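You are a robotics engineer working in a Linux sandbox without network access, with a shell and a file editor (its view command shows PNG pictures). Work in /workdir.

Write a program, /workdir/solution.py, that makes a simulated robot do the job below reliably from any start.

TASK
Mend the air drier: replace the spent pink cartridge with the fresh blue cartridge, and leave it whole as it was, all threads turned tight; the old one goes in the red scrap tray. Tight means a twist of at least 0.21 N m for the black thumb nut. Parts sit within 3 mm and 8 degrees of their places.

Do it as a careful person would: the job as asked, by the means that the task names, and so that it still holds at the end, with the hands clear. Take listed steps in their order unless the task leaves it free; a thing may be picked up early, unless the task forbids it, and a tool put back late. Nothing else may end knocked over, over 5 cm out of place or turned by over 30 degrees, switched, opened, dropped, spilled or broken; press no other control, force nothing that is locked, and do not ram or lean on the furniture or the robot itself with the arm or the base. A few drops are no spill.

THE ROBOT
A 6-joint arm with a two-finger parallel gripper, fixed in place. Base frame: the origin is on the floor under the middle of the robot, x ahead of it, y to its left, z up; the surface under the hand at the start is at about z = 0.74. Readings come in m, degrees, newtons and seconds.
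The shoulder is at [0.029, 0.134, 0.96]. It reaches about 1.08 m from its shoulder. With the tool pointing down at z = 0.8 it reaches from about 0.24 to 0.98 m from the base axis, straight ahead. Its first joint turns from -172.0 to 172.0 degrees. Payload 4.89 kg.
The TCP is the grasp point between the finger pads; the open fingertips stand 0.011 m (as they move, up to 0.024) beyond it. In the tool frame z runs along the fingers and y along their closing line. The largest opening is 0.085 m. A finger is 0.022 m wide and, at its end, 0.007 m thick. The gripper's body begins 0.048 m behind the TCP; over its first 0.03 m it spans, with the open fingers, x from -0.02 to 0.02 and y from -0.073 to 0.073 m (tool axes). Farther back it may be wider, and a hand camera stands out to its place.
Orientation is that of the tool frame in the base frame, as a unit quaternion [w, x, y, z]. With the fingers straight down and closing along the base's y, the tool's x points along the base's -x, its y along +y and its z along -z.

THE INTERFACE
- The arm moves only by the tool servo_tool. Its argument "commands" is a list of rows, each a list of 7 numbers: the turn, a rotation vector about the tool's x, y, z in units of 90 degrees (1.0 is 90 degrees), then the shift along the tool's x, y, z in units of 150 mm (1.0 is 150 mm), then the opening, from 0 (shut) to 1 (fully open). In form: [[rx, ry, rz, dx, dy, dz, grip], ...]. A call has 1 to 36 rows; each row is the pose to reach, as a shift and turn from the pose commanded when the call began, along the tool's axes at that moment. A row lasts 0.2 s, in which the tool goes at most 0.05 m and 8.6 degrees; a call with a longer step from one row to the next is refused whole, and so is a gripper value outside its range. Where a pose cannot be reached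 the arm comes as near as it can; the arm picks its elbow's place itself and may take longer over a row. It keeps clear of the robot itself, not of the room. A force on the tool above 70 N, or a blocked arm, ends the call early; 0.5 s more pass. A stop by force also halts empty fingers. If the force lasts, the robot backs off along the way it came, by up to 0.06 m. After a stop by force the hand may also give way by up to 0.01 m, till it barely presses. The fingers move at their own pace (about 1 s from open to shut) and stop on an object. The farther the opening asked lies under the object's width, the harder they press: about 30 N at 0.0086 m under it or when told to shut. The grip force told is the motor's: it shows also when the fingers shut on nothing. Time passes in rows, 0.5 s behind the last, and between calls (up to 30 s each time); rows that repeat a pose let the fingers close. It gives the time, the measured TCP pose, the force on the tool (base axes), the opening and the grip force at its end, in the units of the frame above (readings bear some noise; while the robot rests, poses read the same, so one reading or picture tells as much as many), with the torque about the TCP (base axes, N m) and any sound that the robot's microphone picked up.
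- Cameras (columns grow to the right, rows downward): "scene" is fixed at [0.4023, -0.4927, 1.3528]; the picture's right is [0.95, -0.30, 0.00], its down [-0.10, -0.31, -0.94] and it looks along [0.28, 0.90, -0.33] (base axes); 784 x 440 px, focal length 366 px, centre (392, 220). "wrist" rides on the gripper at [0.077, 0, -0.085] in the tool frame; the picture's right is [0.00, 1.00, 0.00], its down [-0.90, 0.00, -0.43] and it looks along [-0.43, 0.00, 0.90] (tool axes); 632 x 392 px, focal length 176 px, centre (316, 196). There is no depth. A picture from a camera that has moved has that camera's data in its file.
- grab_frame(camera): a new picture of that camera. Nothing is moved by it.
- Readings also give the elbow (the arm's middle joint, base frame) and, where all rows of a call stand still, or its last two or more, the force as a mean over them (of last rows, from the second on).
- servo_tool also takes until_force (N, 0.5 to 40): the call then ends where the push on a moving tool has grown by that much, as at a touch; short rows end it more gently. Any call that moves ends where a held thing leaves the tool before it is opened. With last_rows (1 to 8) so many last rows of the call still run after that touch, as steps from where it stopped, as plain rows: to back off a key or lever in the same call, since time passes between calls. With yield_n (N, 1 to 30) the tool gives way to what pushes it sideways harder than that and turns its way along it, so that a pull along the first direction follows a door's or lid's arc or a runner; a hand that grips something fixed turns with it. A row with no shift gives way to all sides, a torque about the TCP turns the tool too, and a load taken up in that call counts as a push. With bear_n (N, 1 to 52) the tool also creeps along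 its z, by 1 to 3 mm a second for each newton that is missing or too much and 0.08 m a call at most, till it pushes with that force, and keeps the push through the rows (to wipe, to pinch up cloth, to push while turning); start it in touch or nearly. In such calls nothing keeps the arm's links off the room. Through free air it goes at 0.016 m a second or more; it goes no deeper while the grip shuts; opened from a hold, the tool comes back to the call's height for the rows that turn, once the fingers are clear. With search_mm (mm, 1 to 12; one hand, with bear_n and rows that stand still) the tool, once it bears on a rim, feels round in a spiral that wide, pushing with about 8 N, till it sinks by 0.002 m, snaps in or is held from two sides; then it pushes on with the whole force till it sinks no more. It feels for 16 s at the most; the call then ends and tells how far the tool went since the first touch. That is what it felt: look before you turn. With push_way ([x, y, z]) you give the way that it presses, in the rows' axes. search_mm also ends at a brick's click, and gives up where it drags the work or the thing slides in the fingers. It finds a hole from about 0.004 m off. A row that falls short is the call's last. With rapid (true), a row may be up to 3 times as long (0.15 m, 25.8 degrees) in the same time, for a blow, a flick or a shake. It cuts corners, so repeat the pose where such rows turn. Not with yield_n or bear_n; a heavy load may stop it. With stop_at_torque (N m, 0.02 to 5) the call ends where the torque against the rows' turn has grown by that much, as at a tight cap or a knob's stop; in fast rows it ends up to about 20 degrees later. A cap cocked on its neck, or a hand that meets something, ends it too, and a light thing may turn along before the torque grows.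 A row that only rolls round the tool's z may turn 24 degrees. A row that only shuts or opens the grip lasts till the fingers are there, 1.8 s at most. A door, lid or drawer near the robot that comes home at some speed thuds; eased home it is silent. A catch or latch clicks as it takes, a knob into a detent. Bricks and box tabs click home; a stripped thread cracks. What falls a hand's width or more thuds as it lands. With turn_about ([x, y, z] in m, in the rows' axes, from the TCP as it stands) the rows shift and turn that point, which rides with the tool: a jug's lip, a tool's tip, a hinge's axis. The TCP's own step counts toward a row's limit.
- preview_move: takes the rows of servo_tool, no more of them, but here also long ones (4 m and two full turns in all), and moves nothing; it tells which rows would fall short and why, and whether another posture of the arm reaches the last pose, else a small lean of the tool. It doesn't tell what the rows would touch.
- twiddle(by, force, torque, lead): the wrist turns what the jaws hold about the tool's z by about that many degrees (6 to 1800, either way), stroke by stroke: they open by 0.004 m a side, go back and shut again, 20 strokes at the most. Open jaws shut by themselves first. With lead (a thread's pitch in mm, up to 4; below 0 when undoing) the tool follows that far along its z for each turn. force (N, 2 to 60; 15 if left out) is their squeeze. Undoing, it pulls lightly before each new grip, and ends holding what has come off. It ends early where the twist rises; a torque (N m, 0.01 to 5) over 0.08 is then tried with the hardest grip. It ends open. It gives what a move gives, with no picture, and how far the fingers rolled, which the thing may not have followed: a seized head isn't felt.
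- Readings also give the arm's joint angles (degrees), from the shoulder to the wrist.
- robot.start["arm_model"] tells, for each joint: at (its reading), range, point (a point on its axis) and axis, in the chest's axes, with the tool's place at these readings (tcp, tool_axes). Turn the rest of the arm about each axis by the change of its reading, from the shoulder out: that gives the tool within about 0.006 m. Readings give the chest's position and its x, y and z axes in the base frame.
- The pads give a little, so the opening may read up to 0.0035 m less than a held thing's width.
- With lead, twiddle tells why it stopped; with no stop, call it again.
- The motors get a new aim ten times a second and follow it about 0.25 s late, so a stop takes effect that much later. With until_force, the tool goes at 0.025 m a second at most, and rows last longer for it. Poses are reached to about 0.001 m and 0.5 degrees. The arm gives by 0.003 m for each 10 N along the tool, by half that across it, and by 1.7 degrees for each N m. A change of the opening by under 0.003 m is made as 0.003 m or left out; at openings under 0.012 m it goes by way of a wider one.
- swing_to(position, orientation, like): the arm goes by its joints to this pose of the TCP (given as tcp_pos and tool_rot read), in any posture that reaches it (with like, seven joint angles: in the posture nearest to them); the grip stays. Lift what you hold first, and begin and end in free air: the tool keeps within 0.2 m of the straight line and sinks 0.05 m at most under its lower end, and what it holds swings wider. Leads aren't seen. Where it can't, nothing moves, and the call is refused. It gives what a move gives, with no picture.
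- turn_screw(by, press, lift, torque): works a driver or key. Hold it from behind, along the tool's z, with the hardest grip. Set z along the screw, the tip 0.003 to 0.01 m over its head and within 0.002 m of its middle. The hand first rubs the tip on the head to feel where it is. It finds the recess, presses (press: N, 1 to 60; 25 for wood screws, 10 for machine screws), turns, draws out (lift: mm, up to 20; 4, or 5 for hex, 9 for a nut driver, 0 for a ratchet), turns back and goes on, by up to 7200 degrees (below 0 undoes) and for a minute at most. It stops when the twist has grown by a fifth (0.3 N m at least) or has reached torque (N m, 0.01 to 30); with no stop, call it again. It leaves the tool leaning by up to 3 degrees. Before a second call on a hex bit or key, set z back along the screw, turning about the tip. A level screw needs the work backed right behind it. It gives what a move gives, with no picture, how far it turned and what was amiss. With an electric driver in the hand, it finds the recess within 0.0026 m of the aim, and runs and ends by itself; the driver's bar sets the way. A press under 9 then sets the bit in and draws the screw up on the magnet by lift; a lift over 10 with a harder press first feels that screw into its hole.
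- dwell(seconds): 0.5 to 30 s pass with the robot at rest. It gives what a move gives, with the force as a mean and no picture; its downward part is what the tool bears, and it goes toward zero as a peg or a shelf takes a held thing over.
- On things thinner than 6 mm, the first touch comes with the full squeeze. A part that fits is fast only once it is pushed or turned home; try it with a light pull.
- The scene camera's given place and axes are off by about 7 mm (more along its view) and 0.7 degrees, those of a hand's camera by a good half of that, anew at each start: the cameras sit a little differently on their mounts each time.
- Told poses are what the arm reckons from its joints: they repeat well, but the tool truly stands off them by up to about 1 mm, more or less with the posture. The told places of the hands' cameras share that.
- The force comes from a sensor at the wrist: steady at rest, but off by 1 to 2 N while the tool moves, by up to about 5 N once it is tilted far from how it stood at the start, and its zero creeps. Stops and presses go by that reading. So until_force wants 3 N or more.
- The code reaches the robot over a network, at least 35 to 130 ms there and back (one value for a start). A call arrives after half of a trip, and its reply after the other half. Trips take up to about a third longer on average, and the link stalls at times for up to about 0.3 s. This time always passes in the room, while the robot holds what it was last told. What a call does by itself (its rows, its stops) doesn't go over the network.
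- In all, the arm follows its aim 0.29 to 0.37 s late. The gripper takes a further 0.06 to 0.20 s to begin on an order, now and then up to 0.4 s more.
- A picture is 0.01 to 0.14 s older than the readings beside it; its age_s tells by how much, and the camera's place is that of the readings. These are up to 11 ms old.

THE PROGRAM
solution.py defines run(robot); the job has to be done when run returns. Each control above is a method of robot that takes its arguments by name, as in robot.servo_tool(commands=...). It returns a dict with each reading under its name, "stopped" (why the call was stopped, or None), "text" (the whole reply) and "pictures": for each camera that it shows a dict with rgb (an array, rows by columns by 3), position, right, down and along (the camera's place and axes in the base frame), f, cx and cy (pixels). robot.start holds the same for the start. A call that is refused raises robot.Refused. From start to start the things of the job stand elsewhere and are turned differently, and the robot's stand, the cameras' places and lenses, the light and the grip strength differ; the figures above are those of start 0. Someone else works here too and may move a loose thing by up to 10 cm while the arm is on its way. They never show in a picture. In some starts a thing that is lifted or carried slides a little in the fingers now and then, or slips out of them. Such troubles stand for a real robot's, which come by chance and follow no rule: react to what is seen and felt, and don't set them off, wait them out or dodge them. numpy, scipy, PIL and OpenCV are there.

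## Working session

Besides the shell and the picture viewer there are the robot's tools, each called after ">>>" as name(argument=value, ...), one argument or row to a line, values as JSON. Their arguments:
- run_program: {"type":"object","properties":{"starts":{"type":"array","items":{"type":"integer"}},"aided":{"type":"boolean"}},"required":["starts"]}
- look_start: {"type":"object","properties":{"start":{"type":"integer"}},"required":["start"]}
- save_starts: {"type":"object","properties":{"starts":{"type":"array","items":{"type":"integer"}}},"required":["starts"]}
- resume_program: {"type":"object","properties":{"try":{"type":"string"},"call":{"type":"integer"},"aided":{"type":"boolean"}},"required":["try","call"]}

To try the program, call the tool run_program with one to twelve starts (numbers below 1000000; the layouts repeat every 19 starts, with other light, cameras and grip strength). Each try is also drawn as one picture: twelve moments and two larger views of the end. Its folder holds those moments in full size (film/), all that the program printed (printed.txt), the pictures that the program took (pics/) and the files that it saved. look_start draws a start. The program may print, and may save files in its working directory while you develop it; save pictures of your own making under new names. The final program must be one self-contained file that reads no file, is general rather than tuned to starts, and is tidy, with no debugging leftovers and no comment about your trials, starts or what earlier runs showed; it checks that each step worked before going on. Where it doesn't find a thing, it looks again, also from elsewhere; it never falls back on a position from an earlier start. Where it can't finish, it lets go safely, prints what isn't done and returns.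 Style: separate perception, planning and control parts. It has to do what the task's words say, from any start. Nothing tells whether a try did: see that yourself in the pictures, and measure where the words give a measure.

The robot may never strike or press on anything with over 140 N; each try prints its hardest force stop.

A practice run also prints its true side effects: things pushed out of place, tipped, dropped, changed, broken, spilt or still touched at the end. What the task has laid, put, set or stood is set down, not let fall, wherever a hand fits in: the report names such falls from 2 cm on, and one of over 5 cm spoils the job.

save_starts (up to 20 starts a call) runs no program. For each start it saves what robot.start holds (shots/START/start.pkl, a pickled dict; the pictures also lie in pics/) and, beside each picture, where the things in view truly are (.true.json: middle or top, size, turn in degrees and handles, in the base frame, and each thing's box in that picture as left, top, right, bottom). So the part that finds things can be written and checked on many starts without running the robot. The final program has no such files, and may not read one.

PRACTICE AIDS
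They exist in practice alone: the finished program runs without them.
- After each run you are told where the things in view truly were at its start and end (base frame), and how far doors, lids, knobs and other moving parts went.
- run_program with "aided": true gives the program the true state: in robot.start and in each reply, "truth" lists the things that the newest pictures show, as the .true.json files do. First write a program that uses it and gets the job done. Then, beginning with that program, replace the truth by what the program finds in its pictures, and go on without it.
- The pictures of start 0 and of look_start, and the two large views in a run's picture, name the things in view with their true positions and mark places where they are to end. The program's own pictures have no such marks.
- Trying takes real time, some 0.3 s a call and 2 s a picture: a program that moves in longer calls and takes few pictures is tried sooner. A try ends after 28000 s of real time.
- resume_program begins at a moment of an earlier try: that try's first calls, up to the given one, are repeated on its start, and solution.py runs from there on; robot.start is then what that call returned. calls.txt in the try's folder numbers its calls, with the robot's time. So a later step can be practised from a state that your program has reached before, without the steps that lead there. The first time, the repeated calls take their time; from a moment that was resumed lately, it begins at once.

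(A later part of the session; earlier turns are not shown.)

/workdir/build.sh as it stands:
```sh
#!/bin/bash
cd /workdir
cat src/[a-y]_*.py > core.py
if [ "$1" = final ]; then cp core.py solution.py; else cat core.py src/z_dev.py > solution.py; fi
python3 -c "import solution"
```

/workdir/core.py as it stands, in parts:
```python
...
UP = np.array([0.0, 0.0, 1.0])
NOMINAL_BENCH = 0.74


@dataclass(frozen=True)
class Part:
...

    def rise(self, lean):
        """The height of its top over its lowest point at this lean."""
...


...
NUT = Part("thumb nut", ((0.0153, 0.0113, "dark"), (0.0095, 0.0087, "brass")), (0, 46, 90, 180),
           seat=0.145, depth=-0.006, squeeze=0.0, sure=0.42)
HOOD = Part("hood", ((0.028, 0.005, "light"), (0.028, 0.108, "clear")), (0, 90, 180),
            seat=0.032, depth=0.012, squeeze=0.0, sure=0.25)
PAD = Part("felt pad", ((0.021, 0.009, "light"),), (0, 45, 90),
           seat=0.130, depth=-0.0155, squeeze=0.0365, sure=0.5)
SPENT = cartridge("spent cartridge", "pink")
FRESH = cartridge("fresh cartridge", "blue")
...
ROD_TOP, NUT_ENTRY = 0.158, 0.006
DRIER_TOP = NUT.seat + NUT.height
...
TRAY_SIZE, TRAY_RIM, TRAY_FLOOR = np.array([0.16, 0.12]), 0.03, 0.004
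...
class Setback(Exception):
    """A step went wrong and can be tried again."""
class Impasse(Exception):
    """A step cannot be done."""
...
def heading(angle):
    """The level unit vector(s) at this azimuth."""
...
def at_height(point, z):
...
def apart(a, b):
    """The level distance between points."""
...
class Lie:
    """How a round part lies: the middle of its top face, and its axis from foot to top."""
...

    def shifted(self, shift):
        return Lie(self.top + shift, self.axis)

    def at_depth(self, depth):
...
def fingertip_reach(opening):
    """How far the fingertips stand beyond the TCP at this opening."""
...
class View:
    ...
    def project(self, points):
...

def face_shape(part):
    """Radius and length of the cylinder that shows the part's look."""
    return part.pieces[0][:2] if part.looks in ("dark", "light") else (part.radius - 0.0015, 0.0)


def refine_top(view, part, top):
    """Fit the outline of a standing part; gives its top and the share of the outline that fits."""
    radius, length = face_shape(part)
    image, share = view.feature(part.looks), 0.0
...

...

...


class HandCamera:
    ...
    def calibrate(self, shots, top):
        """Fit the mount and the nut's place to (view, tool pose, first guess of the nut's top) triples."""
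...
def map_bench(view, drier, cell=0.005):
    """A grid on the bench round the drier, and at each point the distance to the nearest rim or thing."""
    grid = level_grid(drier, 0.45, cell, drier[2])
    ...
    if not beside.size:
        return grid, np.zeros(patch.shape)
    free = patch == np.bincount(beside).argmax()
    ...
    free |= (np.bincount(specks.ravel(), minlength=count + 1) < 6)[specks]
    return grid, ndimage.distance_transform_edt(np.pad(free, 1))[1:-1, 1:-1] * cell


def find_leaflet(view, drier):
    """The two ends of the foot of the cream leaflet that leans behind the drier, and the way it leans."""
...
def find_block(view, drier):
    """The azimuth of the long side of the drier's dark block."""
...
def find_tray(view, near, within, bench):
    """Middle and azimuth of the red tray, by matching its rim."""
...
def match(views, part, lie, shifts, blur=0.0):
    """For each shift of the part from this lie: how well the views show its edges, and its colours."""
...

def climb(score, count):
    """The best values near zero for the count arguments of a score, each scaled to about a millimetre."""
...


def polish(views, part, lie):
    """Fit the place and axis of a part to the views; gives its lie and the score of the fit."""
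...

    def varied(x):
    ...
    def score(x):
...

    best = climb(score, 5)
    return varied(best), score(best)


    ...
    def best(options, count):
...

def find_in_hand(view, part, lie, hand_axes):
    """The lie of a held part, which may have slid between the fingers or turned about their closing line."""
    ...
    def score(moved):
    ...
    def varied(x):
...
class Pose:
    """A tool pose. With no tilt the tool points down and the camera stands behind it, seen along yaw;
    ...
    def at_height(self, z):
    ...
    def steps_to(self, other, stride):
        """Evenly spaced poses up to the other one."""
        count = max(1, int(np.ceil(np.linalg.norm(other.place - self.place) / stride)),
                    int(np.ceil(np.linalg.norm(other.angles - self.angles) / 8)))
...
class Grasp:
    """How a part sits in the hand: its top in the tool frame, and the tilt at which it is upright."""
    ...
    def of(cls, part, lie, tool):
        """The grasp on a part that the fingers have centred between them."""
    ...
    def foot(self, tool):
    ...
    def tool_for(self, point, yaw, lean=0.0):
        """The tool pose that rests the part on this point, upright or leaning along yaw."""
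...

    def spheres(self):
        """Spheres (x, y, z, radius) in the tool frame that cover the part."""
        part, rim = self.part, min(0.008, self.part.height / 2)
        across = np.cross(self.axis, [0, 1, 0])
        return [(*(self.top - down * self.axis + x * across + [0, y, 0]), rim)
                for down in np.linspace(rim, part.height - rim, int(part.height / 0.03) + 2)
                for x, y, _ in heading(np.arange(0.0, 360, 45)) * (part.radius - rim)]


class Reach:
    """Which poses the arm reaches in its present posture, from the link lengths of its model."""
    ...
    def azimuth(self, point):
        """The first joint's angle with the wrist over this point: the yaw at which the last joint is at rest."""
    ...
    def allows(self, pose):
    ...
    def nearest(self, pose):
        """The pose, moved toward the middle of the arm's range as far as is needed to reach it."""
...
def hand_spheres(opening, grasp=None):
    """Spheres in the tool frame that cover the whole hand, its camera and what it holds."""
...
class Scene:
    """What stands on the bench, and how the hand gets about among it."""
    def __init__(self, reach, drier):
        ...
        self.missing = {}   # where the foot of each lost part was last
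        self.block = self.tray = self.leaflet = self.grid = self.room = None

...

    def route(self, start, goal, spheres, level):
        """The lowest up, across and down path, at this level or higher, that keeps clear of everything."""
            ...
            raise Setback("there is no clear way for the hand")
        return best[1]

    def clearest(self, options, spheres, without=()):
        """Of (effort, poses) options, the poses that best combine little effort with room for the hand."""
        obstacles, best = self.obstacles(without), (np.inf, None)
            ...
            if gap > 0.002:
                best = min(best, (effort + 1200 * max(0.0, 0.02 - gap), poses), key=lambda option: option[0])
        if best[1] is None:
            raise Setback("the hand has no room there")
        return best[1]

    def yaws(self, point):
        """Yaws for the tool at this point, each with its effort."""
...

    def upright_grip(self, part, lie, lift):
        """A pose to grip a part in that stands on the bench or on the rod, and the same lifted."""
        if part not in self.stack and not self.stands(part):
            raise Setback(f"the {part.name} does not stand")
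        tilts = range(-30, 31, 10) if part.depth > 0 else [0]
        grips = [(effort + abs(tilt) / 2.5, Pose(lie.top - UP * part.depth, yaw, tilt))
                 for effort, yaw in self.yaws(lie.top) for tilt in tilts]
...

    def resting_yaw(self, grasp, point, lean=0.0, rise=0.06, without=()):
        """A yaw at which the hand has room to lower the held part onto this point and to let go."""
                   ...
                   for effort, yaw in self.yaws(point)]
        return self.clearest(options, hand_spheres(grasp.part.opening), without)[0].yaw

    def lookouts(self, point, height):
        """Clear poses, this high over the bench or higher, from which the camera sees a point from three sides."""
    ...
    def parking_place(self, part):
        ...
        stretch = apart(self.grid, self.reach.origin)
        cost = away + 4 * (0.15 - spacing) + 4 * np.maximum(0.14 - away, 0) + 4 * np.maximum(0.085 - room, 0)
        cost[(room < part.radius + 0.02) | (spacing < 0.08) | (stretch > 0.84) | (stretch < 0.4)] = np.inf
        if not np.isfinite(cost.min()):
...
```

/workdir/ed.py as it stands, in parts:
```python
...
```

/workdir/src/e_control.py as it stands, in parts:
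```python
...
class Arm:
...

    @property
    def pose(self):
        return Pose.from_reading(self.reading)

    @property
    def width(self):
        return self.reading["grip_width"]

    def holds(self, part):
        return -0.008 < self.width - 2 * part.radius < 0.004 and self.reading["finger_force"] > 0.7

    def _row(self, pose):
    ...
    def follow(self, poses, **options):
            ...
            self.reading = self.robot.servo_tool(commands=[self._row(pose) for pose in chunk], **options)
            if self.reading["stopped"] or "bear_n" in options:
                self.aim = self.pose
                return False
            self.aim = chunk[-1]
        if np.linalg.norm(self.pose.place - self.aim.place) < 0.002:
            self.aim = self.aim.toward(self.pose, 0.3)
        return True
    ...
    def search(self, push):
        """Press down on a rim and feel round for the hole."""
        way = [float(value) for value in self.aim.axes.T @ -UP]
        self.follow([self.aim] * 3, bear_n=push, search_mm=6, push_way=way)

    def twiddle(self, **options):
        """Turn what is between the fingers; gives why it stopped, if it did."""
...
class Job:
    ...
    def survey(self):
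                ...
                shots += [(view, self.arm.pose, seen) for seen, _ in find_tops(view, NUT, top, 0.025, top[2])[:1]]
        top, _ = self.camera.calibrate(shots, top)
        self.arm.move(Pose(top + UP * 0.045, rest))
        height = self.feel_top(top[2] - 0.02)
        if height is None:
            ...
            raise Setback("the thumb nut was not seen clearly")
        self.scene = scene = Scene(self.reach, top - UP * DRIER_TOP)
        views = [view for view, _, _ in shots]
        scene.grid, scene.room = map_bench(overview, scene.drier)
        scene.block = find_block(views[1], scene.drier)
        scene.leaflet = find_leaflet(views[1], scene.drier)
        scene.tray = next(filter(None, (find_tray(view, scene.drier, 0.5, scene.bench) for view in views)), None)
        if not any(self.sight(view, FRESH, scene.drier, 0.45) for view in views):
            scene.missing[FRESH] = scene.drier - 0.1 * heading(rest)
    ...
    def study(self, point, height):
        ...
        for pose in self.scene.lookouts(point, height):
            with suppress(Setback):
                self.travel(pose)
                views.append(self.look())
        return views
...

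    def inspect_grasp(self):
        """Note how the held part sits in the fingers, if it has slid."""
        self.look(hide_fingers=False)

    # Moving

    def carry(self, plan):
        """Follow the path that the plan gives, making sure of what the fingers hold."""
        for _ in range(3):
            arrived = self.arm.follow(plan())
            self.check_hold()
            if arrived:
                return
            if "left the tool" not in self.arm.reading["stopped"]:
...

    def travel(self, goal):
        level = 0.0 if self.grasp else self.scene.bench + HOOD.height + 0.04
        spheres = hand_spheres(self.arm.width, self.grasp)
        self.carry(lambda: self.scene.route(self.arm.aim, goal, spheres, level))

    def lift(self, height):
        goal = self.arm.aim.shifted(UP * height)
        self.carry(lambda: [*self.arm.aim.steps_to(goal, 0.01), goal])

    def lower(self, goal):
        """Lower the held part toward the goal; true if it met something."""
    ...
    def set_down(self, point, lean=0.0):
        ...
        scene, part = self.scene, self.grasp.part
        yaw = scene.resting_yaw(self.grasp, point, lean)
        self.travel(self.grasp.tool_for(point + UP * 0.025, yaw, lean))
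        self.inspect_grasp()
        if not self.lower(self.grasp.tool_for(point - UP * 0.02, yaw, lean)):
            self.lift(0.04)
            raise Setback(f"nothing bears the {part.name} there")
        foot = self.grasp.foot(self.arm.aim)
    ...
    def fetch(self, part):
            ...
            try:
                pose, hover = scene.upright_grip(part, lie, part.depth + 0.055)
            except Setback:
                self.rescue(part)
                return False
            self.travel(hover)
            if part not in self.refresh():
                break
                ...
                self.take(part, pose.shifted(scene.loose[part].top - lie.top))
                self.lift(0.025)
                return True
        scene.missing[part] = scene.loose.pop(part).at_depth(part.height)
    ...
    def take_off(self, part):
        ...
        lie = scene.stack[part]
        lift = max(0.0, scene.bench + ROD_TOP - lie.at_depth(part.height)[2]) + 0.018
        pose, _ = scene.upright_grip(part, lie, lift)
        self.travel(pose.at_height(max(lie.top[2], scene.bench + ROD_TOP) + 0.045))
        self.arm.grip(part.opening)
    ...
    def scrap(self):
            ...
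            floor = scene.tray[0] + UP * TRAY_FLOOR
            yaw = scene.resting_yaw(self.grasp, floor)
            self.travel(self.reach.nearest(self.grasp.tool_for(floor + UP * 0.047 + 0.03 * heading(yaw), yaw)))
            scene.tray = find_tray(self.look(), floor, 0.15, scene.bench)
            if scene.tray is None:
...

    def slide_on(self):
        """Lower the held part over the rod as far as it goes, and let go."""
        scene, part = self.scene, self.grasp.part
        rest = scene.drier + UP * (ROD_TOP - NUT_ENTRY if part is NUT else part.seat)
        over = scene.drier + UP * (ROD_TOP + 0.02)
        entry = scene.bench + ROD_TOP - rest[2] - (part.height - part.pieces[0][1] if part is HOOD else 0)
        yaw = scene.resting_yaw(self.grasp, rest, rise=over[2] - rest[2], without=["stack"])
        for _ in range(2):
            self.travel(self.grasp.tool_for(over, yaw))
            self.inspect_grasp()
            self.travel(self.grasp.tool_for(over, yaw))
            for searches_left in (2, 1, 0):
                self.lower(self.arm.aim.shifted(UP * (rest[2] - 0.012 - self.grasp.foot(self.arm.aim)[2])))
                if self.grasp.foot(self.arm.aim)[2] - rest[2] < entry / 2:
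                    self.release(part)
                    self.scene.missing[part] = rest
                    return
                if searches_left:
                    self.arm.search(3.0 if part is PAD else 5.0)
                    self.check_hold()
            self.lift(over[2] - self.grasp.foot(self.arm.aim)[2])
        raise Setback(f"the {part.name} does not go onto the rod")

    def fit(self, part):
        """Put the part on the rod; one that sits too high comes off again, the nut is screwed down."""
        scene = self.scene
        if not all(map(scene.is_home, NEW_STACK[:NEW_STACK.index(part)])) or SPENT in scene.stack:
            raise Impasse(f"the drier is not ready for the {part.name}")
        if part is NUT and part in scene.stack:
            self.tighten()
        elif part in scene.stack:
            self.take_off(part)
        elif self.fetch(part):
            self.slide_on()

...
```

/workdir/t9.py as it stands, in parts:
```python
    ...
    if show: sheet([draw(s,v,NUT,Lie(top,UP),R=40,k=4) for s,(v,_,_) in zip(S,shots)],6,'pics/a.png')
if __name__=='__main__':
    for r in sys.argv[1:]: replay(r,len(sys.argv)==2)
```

View /workdir/pics/a.png

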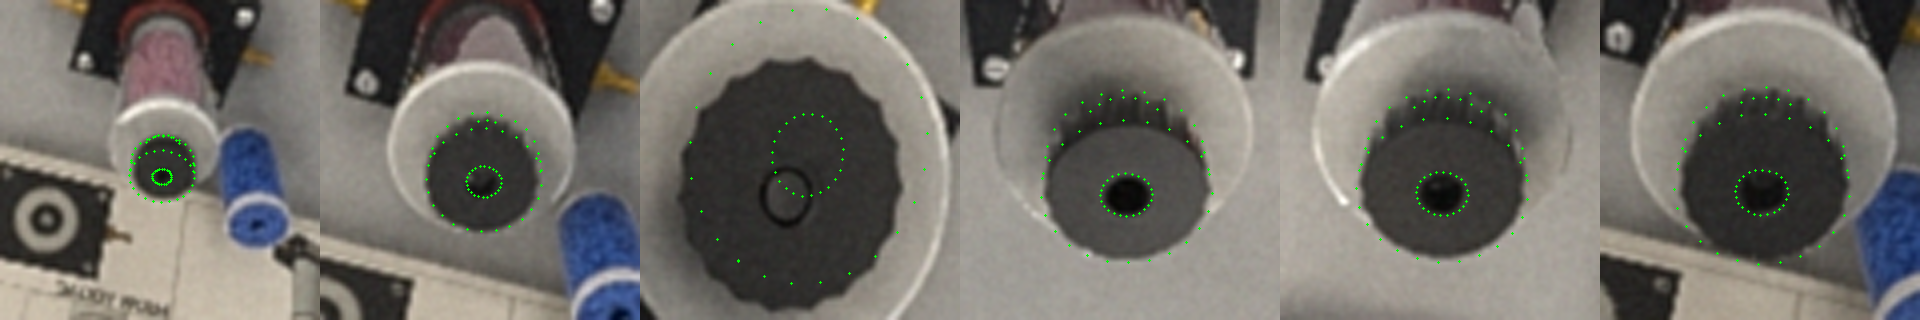

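```bash
cd /workdir && python3 - <<'E'
from ed import *
# calibration once
sub(K,'''        top, _ = self.camera.calibrate(shots, top)
        self.arm.move(Pose(top + UP * 0.045, rest))
''','''        top = np.median([seen for _, _, seen in shots[-3:]], axis=0)
        self.arm.move(Pose(top + UP * 0.045, rest))
''')
# pad outline
sub(B,cut(B,'def face_shape','def refine_top'),'''def face_shape(part):
    """Radius and length of the cylinder that shows the part's look from above."""
    if part is NUT:
        return part.pieces[0][:2]
    return (part.radius, 0.0015) if part.looks == "light" else (part.radius - 0.0015, 0.0)


''')
# aim
sub(K,'''            if self.reading["stopped"] or "bear_n" in options:
                self.aim = self.pose
                return False
            self.aim = chunk[-1]
''','''            if self.reading["stopped"] or "bear_n" in options:
                self.aim = self.pose
                return False
            fell_short = "out of reach" in self.reading["text"] or self.pose.distance(chunk[-1]) > 0.005
            self.aim = self.pose if fell_short else chunk[-1]
''')
sub(K,'if np.linalg.norm(self.pose.place - self.aim.place) < 0.002:','if self.pose.distance(self.aim) < 0.002:')
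sub(P,'''    def shifted(self, shift):
        return replace(self, place=self.place + shift)
''','''    def distance(self, other):
        return np.linalg.norm(other.place - self.place)

    def shifted(self, shift):
        return replace(self, place=self.place + shift)
''')
sub(P,'int(np.ceil(np.linalg.norm(other.place - self.place) / stride))','int(np.ceil(self.distance(other) / stride))')
# headroom
sub(A,'''    def rise(self, lean):''','''    @property
    def slack(self):
        """How far it can slide down in the fingers before it leaves them."""
        return self.depth + fingertip_reach(2 * self.radius)

    @property
    def headroom(self):
        """How high it is carried over what it must not touch."""
        return max(CLEARANCE, self.slack + 0.004)

    def rise(self, lean):''')
sub(A,'NOMINAL_BENCH = 0.74\n','NOMINAL_BENCH = 0.74\nCLEARANCE = 0.02\n')
sub(P,cut(P,'    def spheres(self):','class Reach'),'''    def spheres(self):
        """Spheres (x, y, z, radius) in the tool frame that cover the part, with room for it to slide."""
        part, rim = self.part, min(0.008, self.part.height / 2)
        across, length = np.cross(self.axis, [0, 1, 0]), part.height + part.headroom - CLEARANCE
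        return [(*(self.top - down * self.axis + x * across + [0, y, 0]), rim)
                for down in np.linspace(rim, length - rim, int(length / 0.03) + 2)
                for x, y, _ in heading(np.arange(0.0, 360, 45)) * (part.radius - rim)]


''')
sub(P,cut(P,'    def route(self','    def clearest'),'''    def route(self, start, goal, spheres, levels):
        """A path that keeps clear of everything, and as near as it can to the levels given for its two ends."""
        obstacles, line = self.obstacles(), [start, *start.steps_to(goal, 0.02)]
        ends = [(end.place, self.gap(end, spheres, obstacles)) for end in (start, goal)]
        if ends[1][1] == -1:
            raise Setback("the hand cannot get there")

        def clear_height(pose, level):
            wanted = min(CLEARANCE, *(max(gap, 0.0) + apart(pose.place, place) / 2 for place, gap in ends)) - 0.002
            options = []
            for z in np.arange(level, max(level, self.bench + 0.36) + 0.001, 0.005):
                options.append((self.gap(self.reach.nearest(pose.at_height(z)), spheres, obstacles), z))
                if options[-1][0] >= wanted:
                    return z
            if max(options)[0] < 0.004:
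                raise Setback("there is no clear way for the hand")
            return max(options)[1]

        heights = [clear_height(pose, level) for pose, level in zip(line, np.linspace(*levels, len(line)))]
        heights = ndimage.maximum_filter1d(heights, 5)
        corners = [start, *(pose.at_height(z) for pose, z in zip(line, heights)), goal]
        path = [pose for a, b in pairwise(corners) if a.distance(b) > 0.002 or a.yaw != b.yaw
                for pose in a.steps_to(b, 0.025)]
        return [self.reach.nearest(pose) for pose in (*path, goal, goal)]

''')
sub(P,'max(0.0, 0.02 - gap)','max(0.0, CLEARANCE - gap)')
sub(P,cut(P,'    def yaws(self','    def upright_grip'),'''    def yaws(self, point, liked=None):
        """Yaws for the tool at this point, each with its effort: the turn from the liked one, or from rest."""
        rest = self.reach.azimuth(point)
        liked = rest if liked is None else liked
        return [(abs(turn) / 15, liked + turn) for turn in range(-330, 331, 15) if abs(liked + turn - rest) < 166]

''')
sub(P,'''        tilts = range(-30, 31, 10) if part.depth > 0 else [0]
''','''        over_rod = self.drier + UP * (ROD_TOP + part.headroom + part.height - part.depth + 0.003)
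        tilts = [tilt for tilt in (range(-30, 31, 10) if part.depth > 0 else [0])
                 if any(self.reach.allows(Pose(over_rod, yaw, tilt)) for _, yaw in self.yaws(over_rod))]
''')
sub(P,cut(P,'    def resting_yaw','    def lookouts'),'''    def resting_yaw(self, grasp, point, liked, lean=0.0, rise=0.06, without=()):
        """A yaw at which the hand has room to lower the held part onto this point and to let go."""
        options = [(effort, [grasp.tool_for(point + UP * z, yaw, lean) for z in (0, rise / 2, rise)])
                   for effort, yaw in self.yaws(point, liked)]
        return self.clearest(options, hand_spheres(grasp.part.opening), without)[0].yaw

''')
sub(P,'''4 * np.maximum(0.085 - room, 0)
''','''4 * np.maximum(0.07 - room, 0)
        cost += 0.6 * np.maximum(0.22 - self.inland, 0)
''')
sub(P,'self.grid = self.room = None','self.grid = self.room = self.inland = None')
sub(C2,'''    """A grid on the bench round the drier, and at each point the distance to the nearest rim or thing."""''','''    """A grid on the bench round the drier; at each point the distance to the nearest thing, and to the bench's rim."""''')
sub(C2,'return grid, np.zeros(patch.shape)','raise Setback("the bench was not seen clearly")')
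sub(C2,'''    return grid, ndimage.distance_transform_edt(np.pad(free, 1))[1:-1, 1:-1] * cell
''','''    hull = cv2.convexHull(np.argwhere(free.T).astype(np.int32))
    whole = cv2.fillConvexPoly(np.zeros(free.shape, np.uint8), hull, 1)
    return grid, *(ndimage.distance_transform_edt(np.pad(mask, 1))[1:-1, 1:-1] * cell for mask in (free, whole))
''')
sub(K,cut(K,'        self.scene = scene = Scene(','        scene.block = '),'''        scene = Scene(self.reach, top - UP * DRIER_TOP)
        views = [view for view, _, _ in shots]
        scene.grid, scene.room, scene.inland = map_bench(overview, scene.drier)
''')
sub(K,'''        if not any(self.sight(view, FRESH''','''        self.scene = scene
        if not any(self.sight(view, FRESH''')
sub(C3,cut(C3,'def find_in_hand'),'''def find_slide(view, part, lie):
    """How far a held part has slid down from this lie."""
    slides = np.arange(-0.005, part.slack + 0.003, 0.0005)
    edge, _ = match([view], part, lie, -UP * slides[:, None], 1.2)
    return slides[edge.argmax()]


''')
sub(C3,cut(C3,'def climb','def polish'),'')
sub(C3,'''    best = climb(score, 5)
    return varied(best), score(best)
''','''    options = {"initial_simplex": 1.5 * np.eye(6, 5, -1), "xatol": 0.1, "fatol": 0.002, "maxfev": 250}
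    fit = minimize(lambda x: -score(x), np.zeros(5), method="Nelder-Mead", options=options)
    return varied(fit.x), -fit.fun
''')
sub(K,cut(K,'    def inspect_grasp','    # Moving'),'''    def inspect_grasp(self):
        """Note how the held part sits in the fingers, if it has plainly slid."""
        tool, part = self.arm.pose, self.grasp.part
        lie = self.grasp.lie(tool)
        slide = find_slide(self.look(hide_fingers=False), part, lie)
        if slide > 0.005:
            self.grasp = Grasp.of(part, lie.shifted(-UP * slide), tool)

''')
sub(K,cut(K,'    def travel(self, goal)','    def lift(self'),'''    def travel(self, goal):
        """Go to the goal: low with a part, so that it cannot fall far, and high with an empty hand."""
        def plan():
            heights = np.array([self.arm.aim.place[2], goal.place[2]])
            levels = [heights.min()] * 2 if self.grasp else np.maximum(heights, self.scene.bench + HOOD.height + 0.04)
            return self.scene.route(self.arm.aim, goal, hand_spheres(self.arm.width, self.grasp), levels)

        self.carry(plan)

''')
sub(K,'''        yaw = scene.resting_yaw(self.grasp, point, lean)
        self.travel(self.grasp.tool_for(point + UP * 0.025, yaw, lean))
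        self.inspect_grasp()
''','''        yaw = scene.resting_yaw(self.grasp, point, None if lean else self.arm.aim.yaw, lean)
        self.travel(self.grasp.tool_for(point + UP * part.headroom, yaw, lean))
''')
sub(K,'''                self.lift(0.025)
                return True''','''                self.lift(part.headroom)
                return True''')
sub(K,'''        self.lift(0.04)
        self.park(lean)''','''        self.lift(part.headroom + 0.01)
        self.park(lean)''')
sub(K,'''        self.check_hold()
        self.lift(0.025)
''','''        self.check_hold()
        self.lift(NUT.headroom)
''')
sub(K,'lie.at_depth(part.height)[2]) + 0.018','lie.at_depth(part.height)[2]) + part.headroom')
sub(K,'''            yaw = scene.resting_yaw(self.grasp, floor)
            self.travel(self.reach.nearest(self.grasp.tool_for(floor + UP * 0.047 + 0.03 * heading(yaw), yaw)))
''','''            yaw = scene.resting_yaw(self.grasp, floor, self.arm.aim.yaw)
            over = floor + UP * (TRAY_RIM - TRAY_FLOOR + SPENT.headroom) + 0.03 * heading(yaw)
            self.travel(self.reach.nearest(self.grasp.tool_for(over, yaw)))
''')
sub(K,cut(K,'    def slide_on','    def fit(self'),'''    def slide_on(self):
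        """Bring the held part over the rod, lower it as far as it goes and let go."""
        scene, part = self.scene, self.grasp.part
        rest = scene.drier + UP * (ROD_TOP - NUT_ENTRY if part is NUT else part.seat)
        over = scene.drier + UP * (ROD_TOP + part.headroom)
        yaw = scene.resting_yaw(self.grasp, rest, self.arm.aim.yaw, rise=over[2] - rest[2], without=["stack"])
        hover = self.grasp.tool_for(over, yaw)
        for _ in range(2):
            self.travel(hover)
            self.inspect_grasp()
            if self.thread(rest[2]):
                self.release(part)
                scene.missing[part] = rest
                return
            self.lift(hover.place[2] - self.arm.aim.place[2])
        raise Setback(f"the {part.name} does not go onto the rod")

    def thread(self, rest):
        """Lower the held part till its foot rests at this height, feeling for its hole where it catches."""
        part = self.grasp.part
        hole = part.height - part.pieces[0][1] if part is HOOD else 0.0
        threaded = (rest + self.scene.bench + ROD_TOP - hole) / 2
        for _ in range(3):
            self.lower(self.arm.aim.shifted(UP * (rest - 0.012 - self.grasp.foot(self.arm.aim)[2])))
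            caught = self.grasp.foot(self.arm.aim)[2]
            if caught < threaded:
                return True
            in_hole = self.arm.search(3.0 if part is PAD else 5.0)
            self.check_hold()
            if caught - self.grasp.foot(self.arm.aim)[2] < 0.0015:
                return in_hole
        return False

''')
sub(K,'''        """Press down on a rim and feel round for the hole."""''','''        """Press down on a rim and feel round for the hole; true if the part is in it."""''')
sub(K,'''search_mm=6, push_way=way)
''','''search_mm=6, push_way=way)
        return "held from two sides" in (self.reading["stopped"] or "")
''')
sub(K,cut(K,'            try:\n                pose, hover = scene.upright_grip','            self.travel(hover)\n            if part not'),'''            grip = scene.stands(part) and scene.upright_grip(part, lie, part.depth + 0.055)
            if not grip:
                self.rescue(part)
                return False
            pose, hover = grip
''')
sub(P,'''        if part not in self.stack and not self.stands(part):
            raise Setback(f"the {part.name} does not stand")
''','')
sub(P,'''        if best[1] is None:
            raise Setback("the hand has no room there")
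        return best[1]

    def yaws''','''        return best[1]

    def yaws''')
sub(P,'''the poses that best combine little effort with room for the hand."""''','''the poses that best combine little effort with room for the hand, if any."""''')
sub(P,'''            with suppress(Setback):
                return *self.clearest(options, spheres, without=[part]), lean
''','''            if poses := self.clearest(options, spheres, without=[part]):
                return *poses, lean
''')
sub(P,'''        return self.clearest(options, hand_spheres(grasp.part.opening), without)[0].yaw
''','''        if poses := self.clearest(options, hand_spheres(grasp.part.opening), without):
            return poses[0].yaw
        raise Setback(f"the hand has no room to put the {grasp.part.name} there")
''')
sub(K,'''        pose, _ = scene.upright_grip(part, lie, lift)
''','''        if not (grip := scene.upright_grip(part, lie, lift)):
            raise Impasse(f"the hand has no room to take the {part.name} off")
        pose = grip[0]
''')
E
./build.sh; cat > t10.py <<'E'
from falls import *
import time
def scene_of(r):
    S=load(r); d=S[-1]['drier']; n=int(r.split('start')[1])%19
    R=Reach(pickle.load(open(f'shots/{n}/start.pkl','rb'))); sc=Scene(R,d)
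    V=[view_of(dict(s,corr=S[-1]['corr'])) for s in S[:6]]
    sc.grid,sc.room,sc.inland=map_bench(V[0],d); sc.block=find_block(V[1],d); sc.leaflet=find_leaflet(V[1],d)
    sc.tray=next(filter(None,(find_tray(v,d,0.5,d[2]) for v in V)))
    b=[t['centre'] for s in S[:6] for t in s['truth'] if 'blue' in t['name']][0]
    sc.loose[FRESH]=Lie.standing(FRESH,at_height(b,d[2]))
    return sc,V,S
if __name__=='__main__':
    ims=[]
    for r in sys.argv[1:]:
        sc,V,S=scene_of(r); im=S[0]['pic']['rgb'].copy()
        for p in (NUT,HOOD,PAD):
            f=sc.parking_place(p); sc.loose[p]=Lie.standing(p,f)
            cv2.putText(im,p.name.split()[-1][0],tuple(V[0].project(f).astype(int)+[-4,4]),0,0.6,(255,255,0),2)
        ims.append(im[40:340,100:532])
    sheet(ims,4,'pics/a.png',0.9)
E
python3 t10.py 013_start3 013_start4 013_start8 013_start15 014_start1 014_start5 014_start7 014_start9 014_start12 014_start13 014_start17 014_start40
```

```text
(no output)
```

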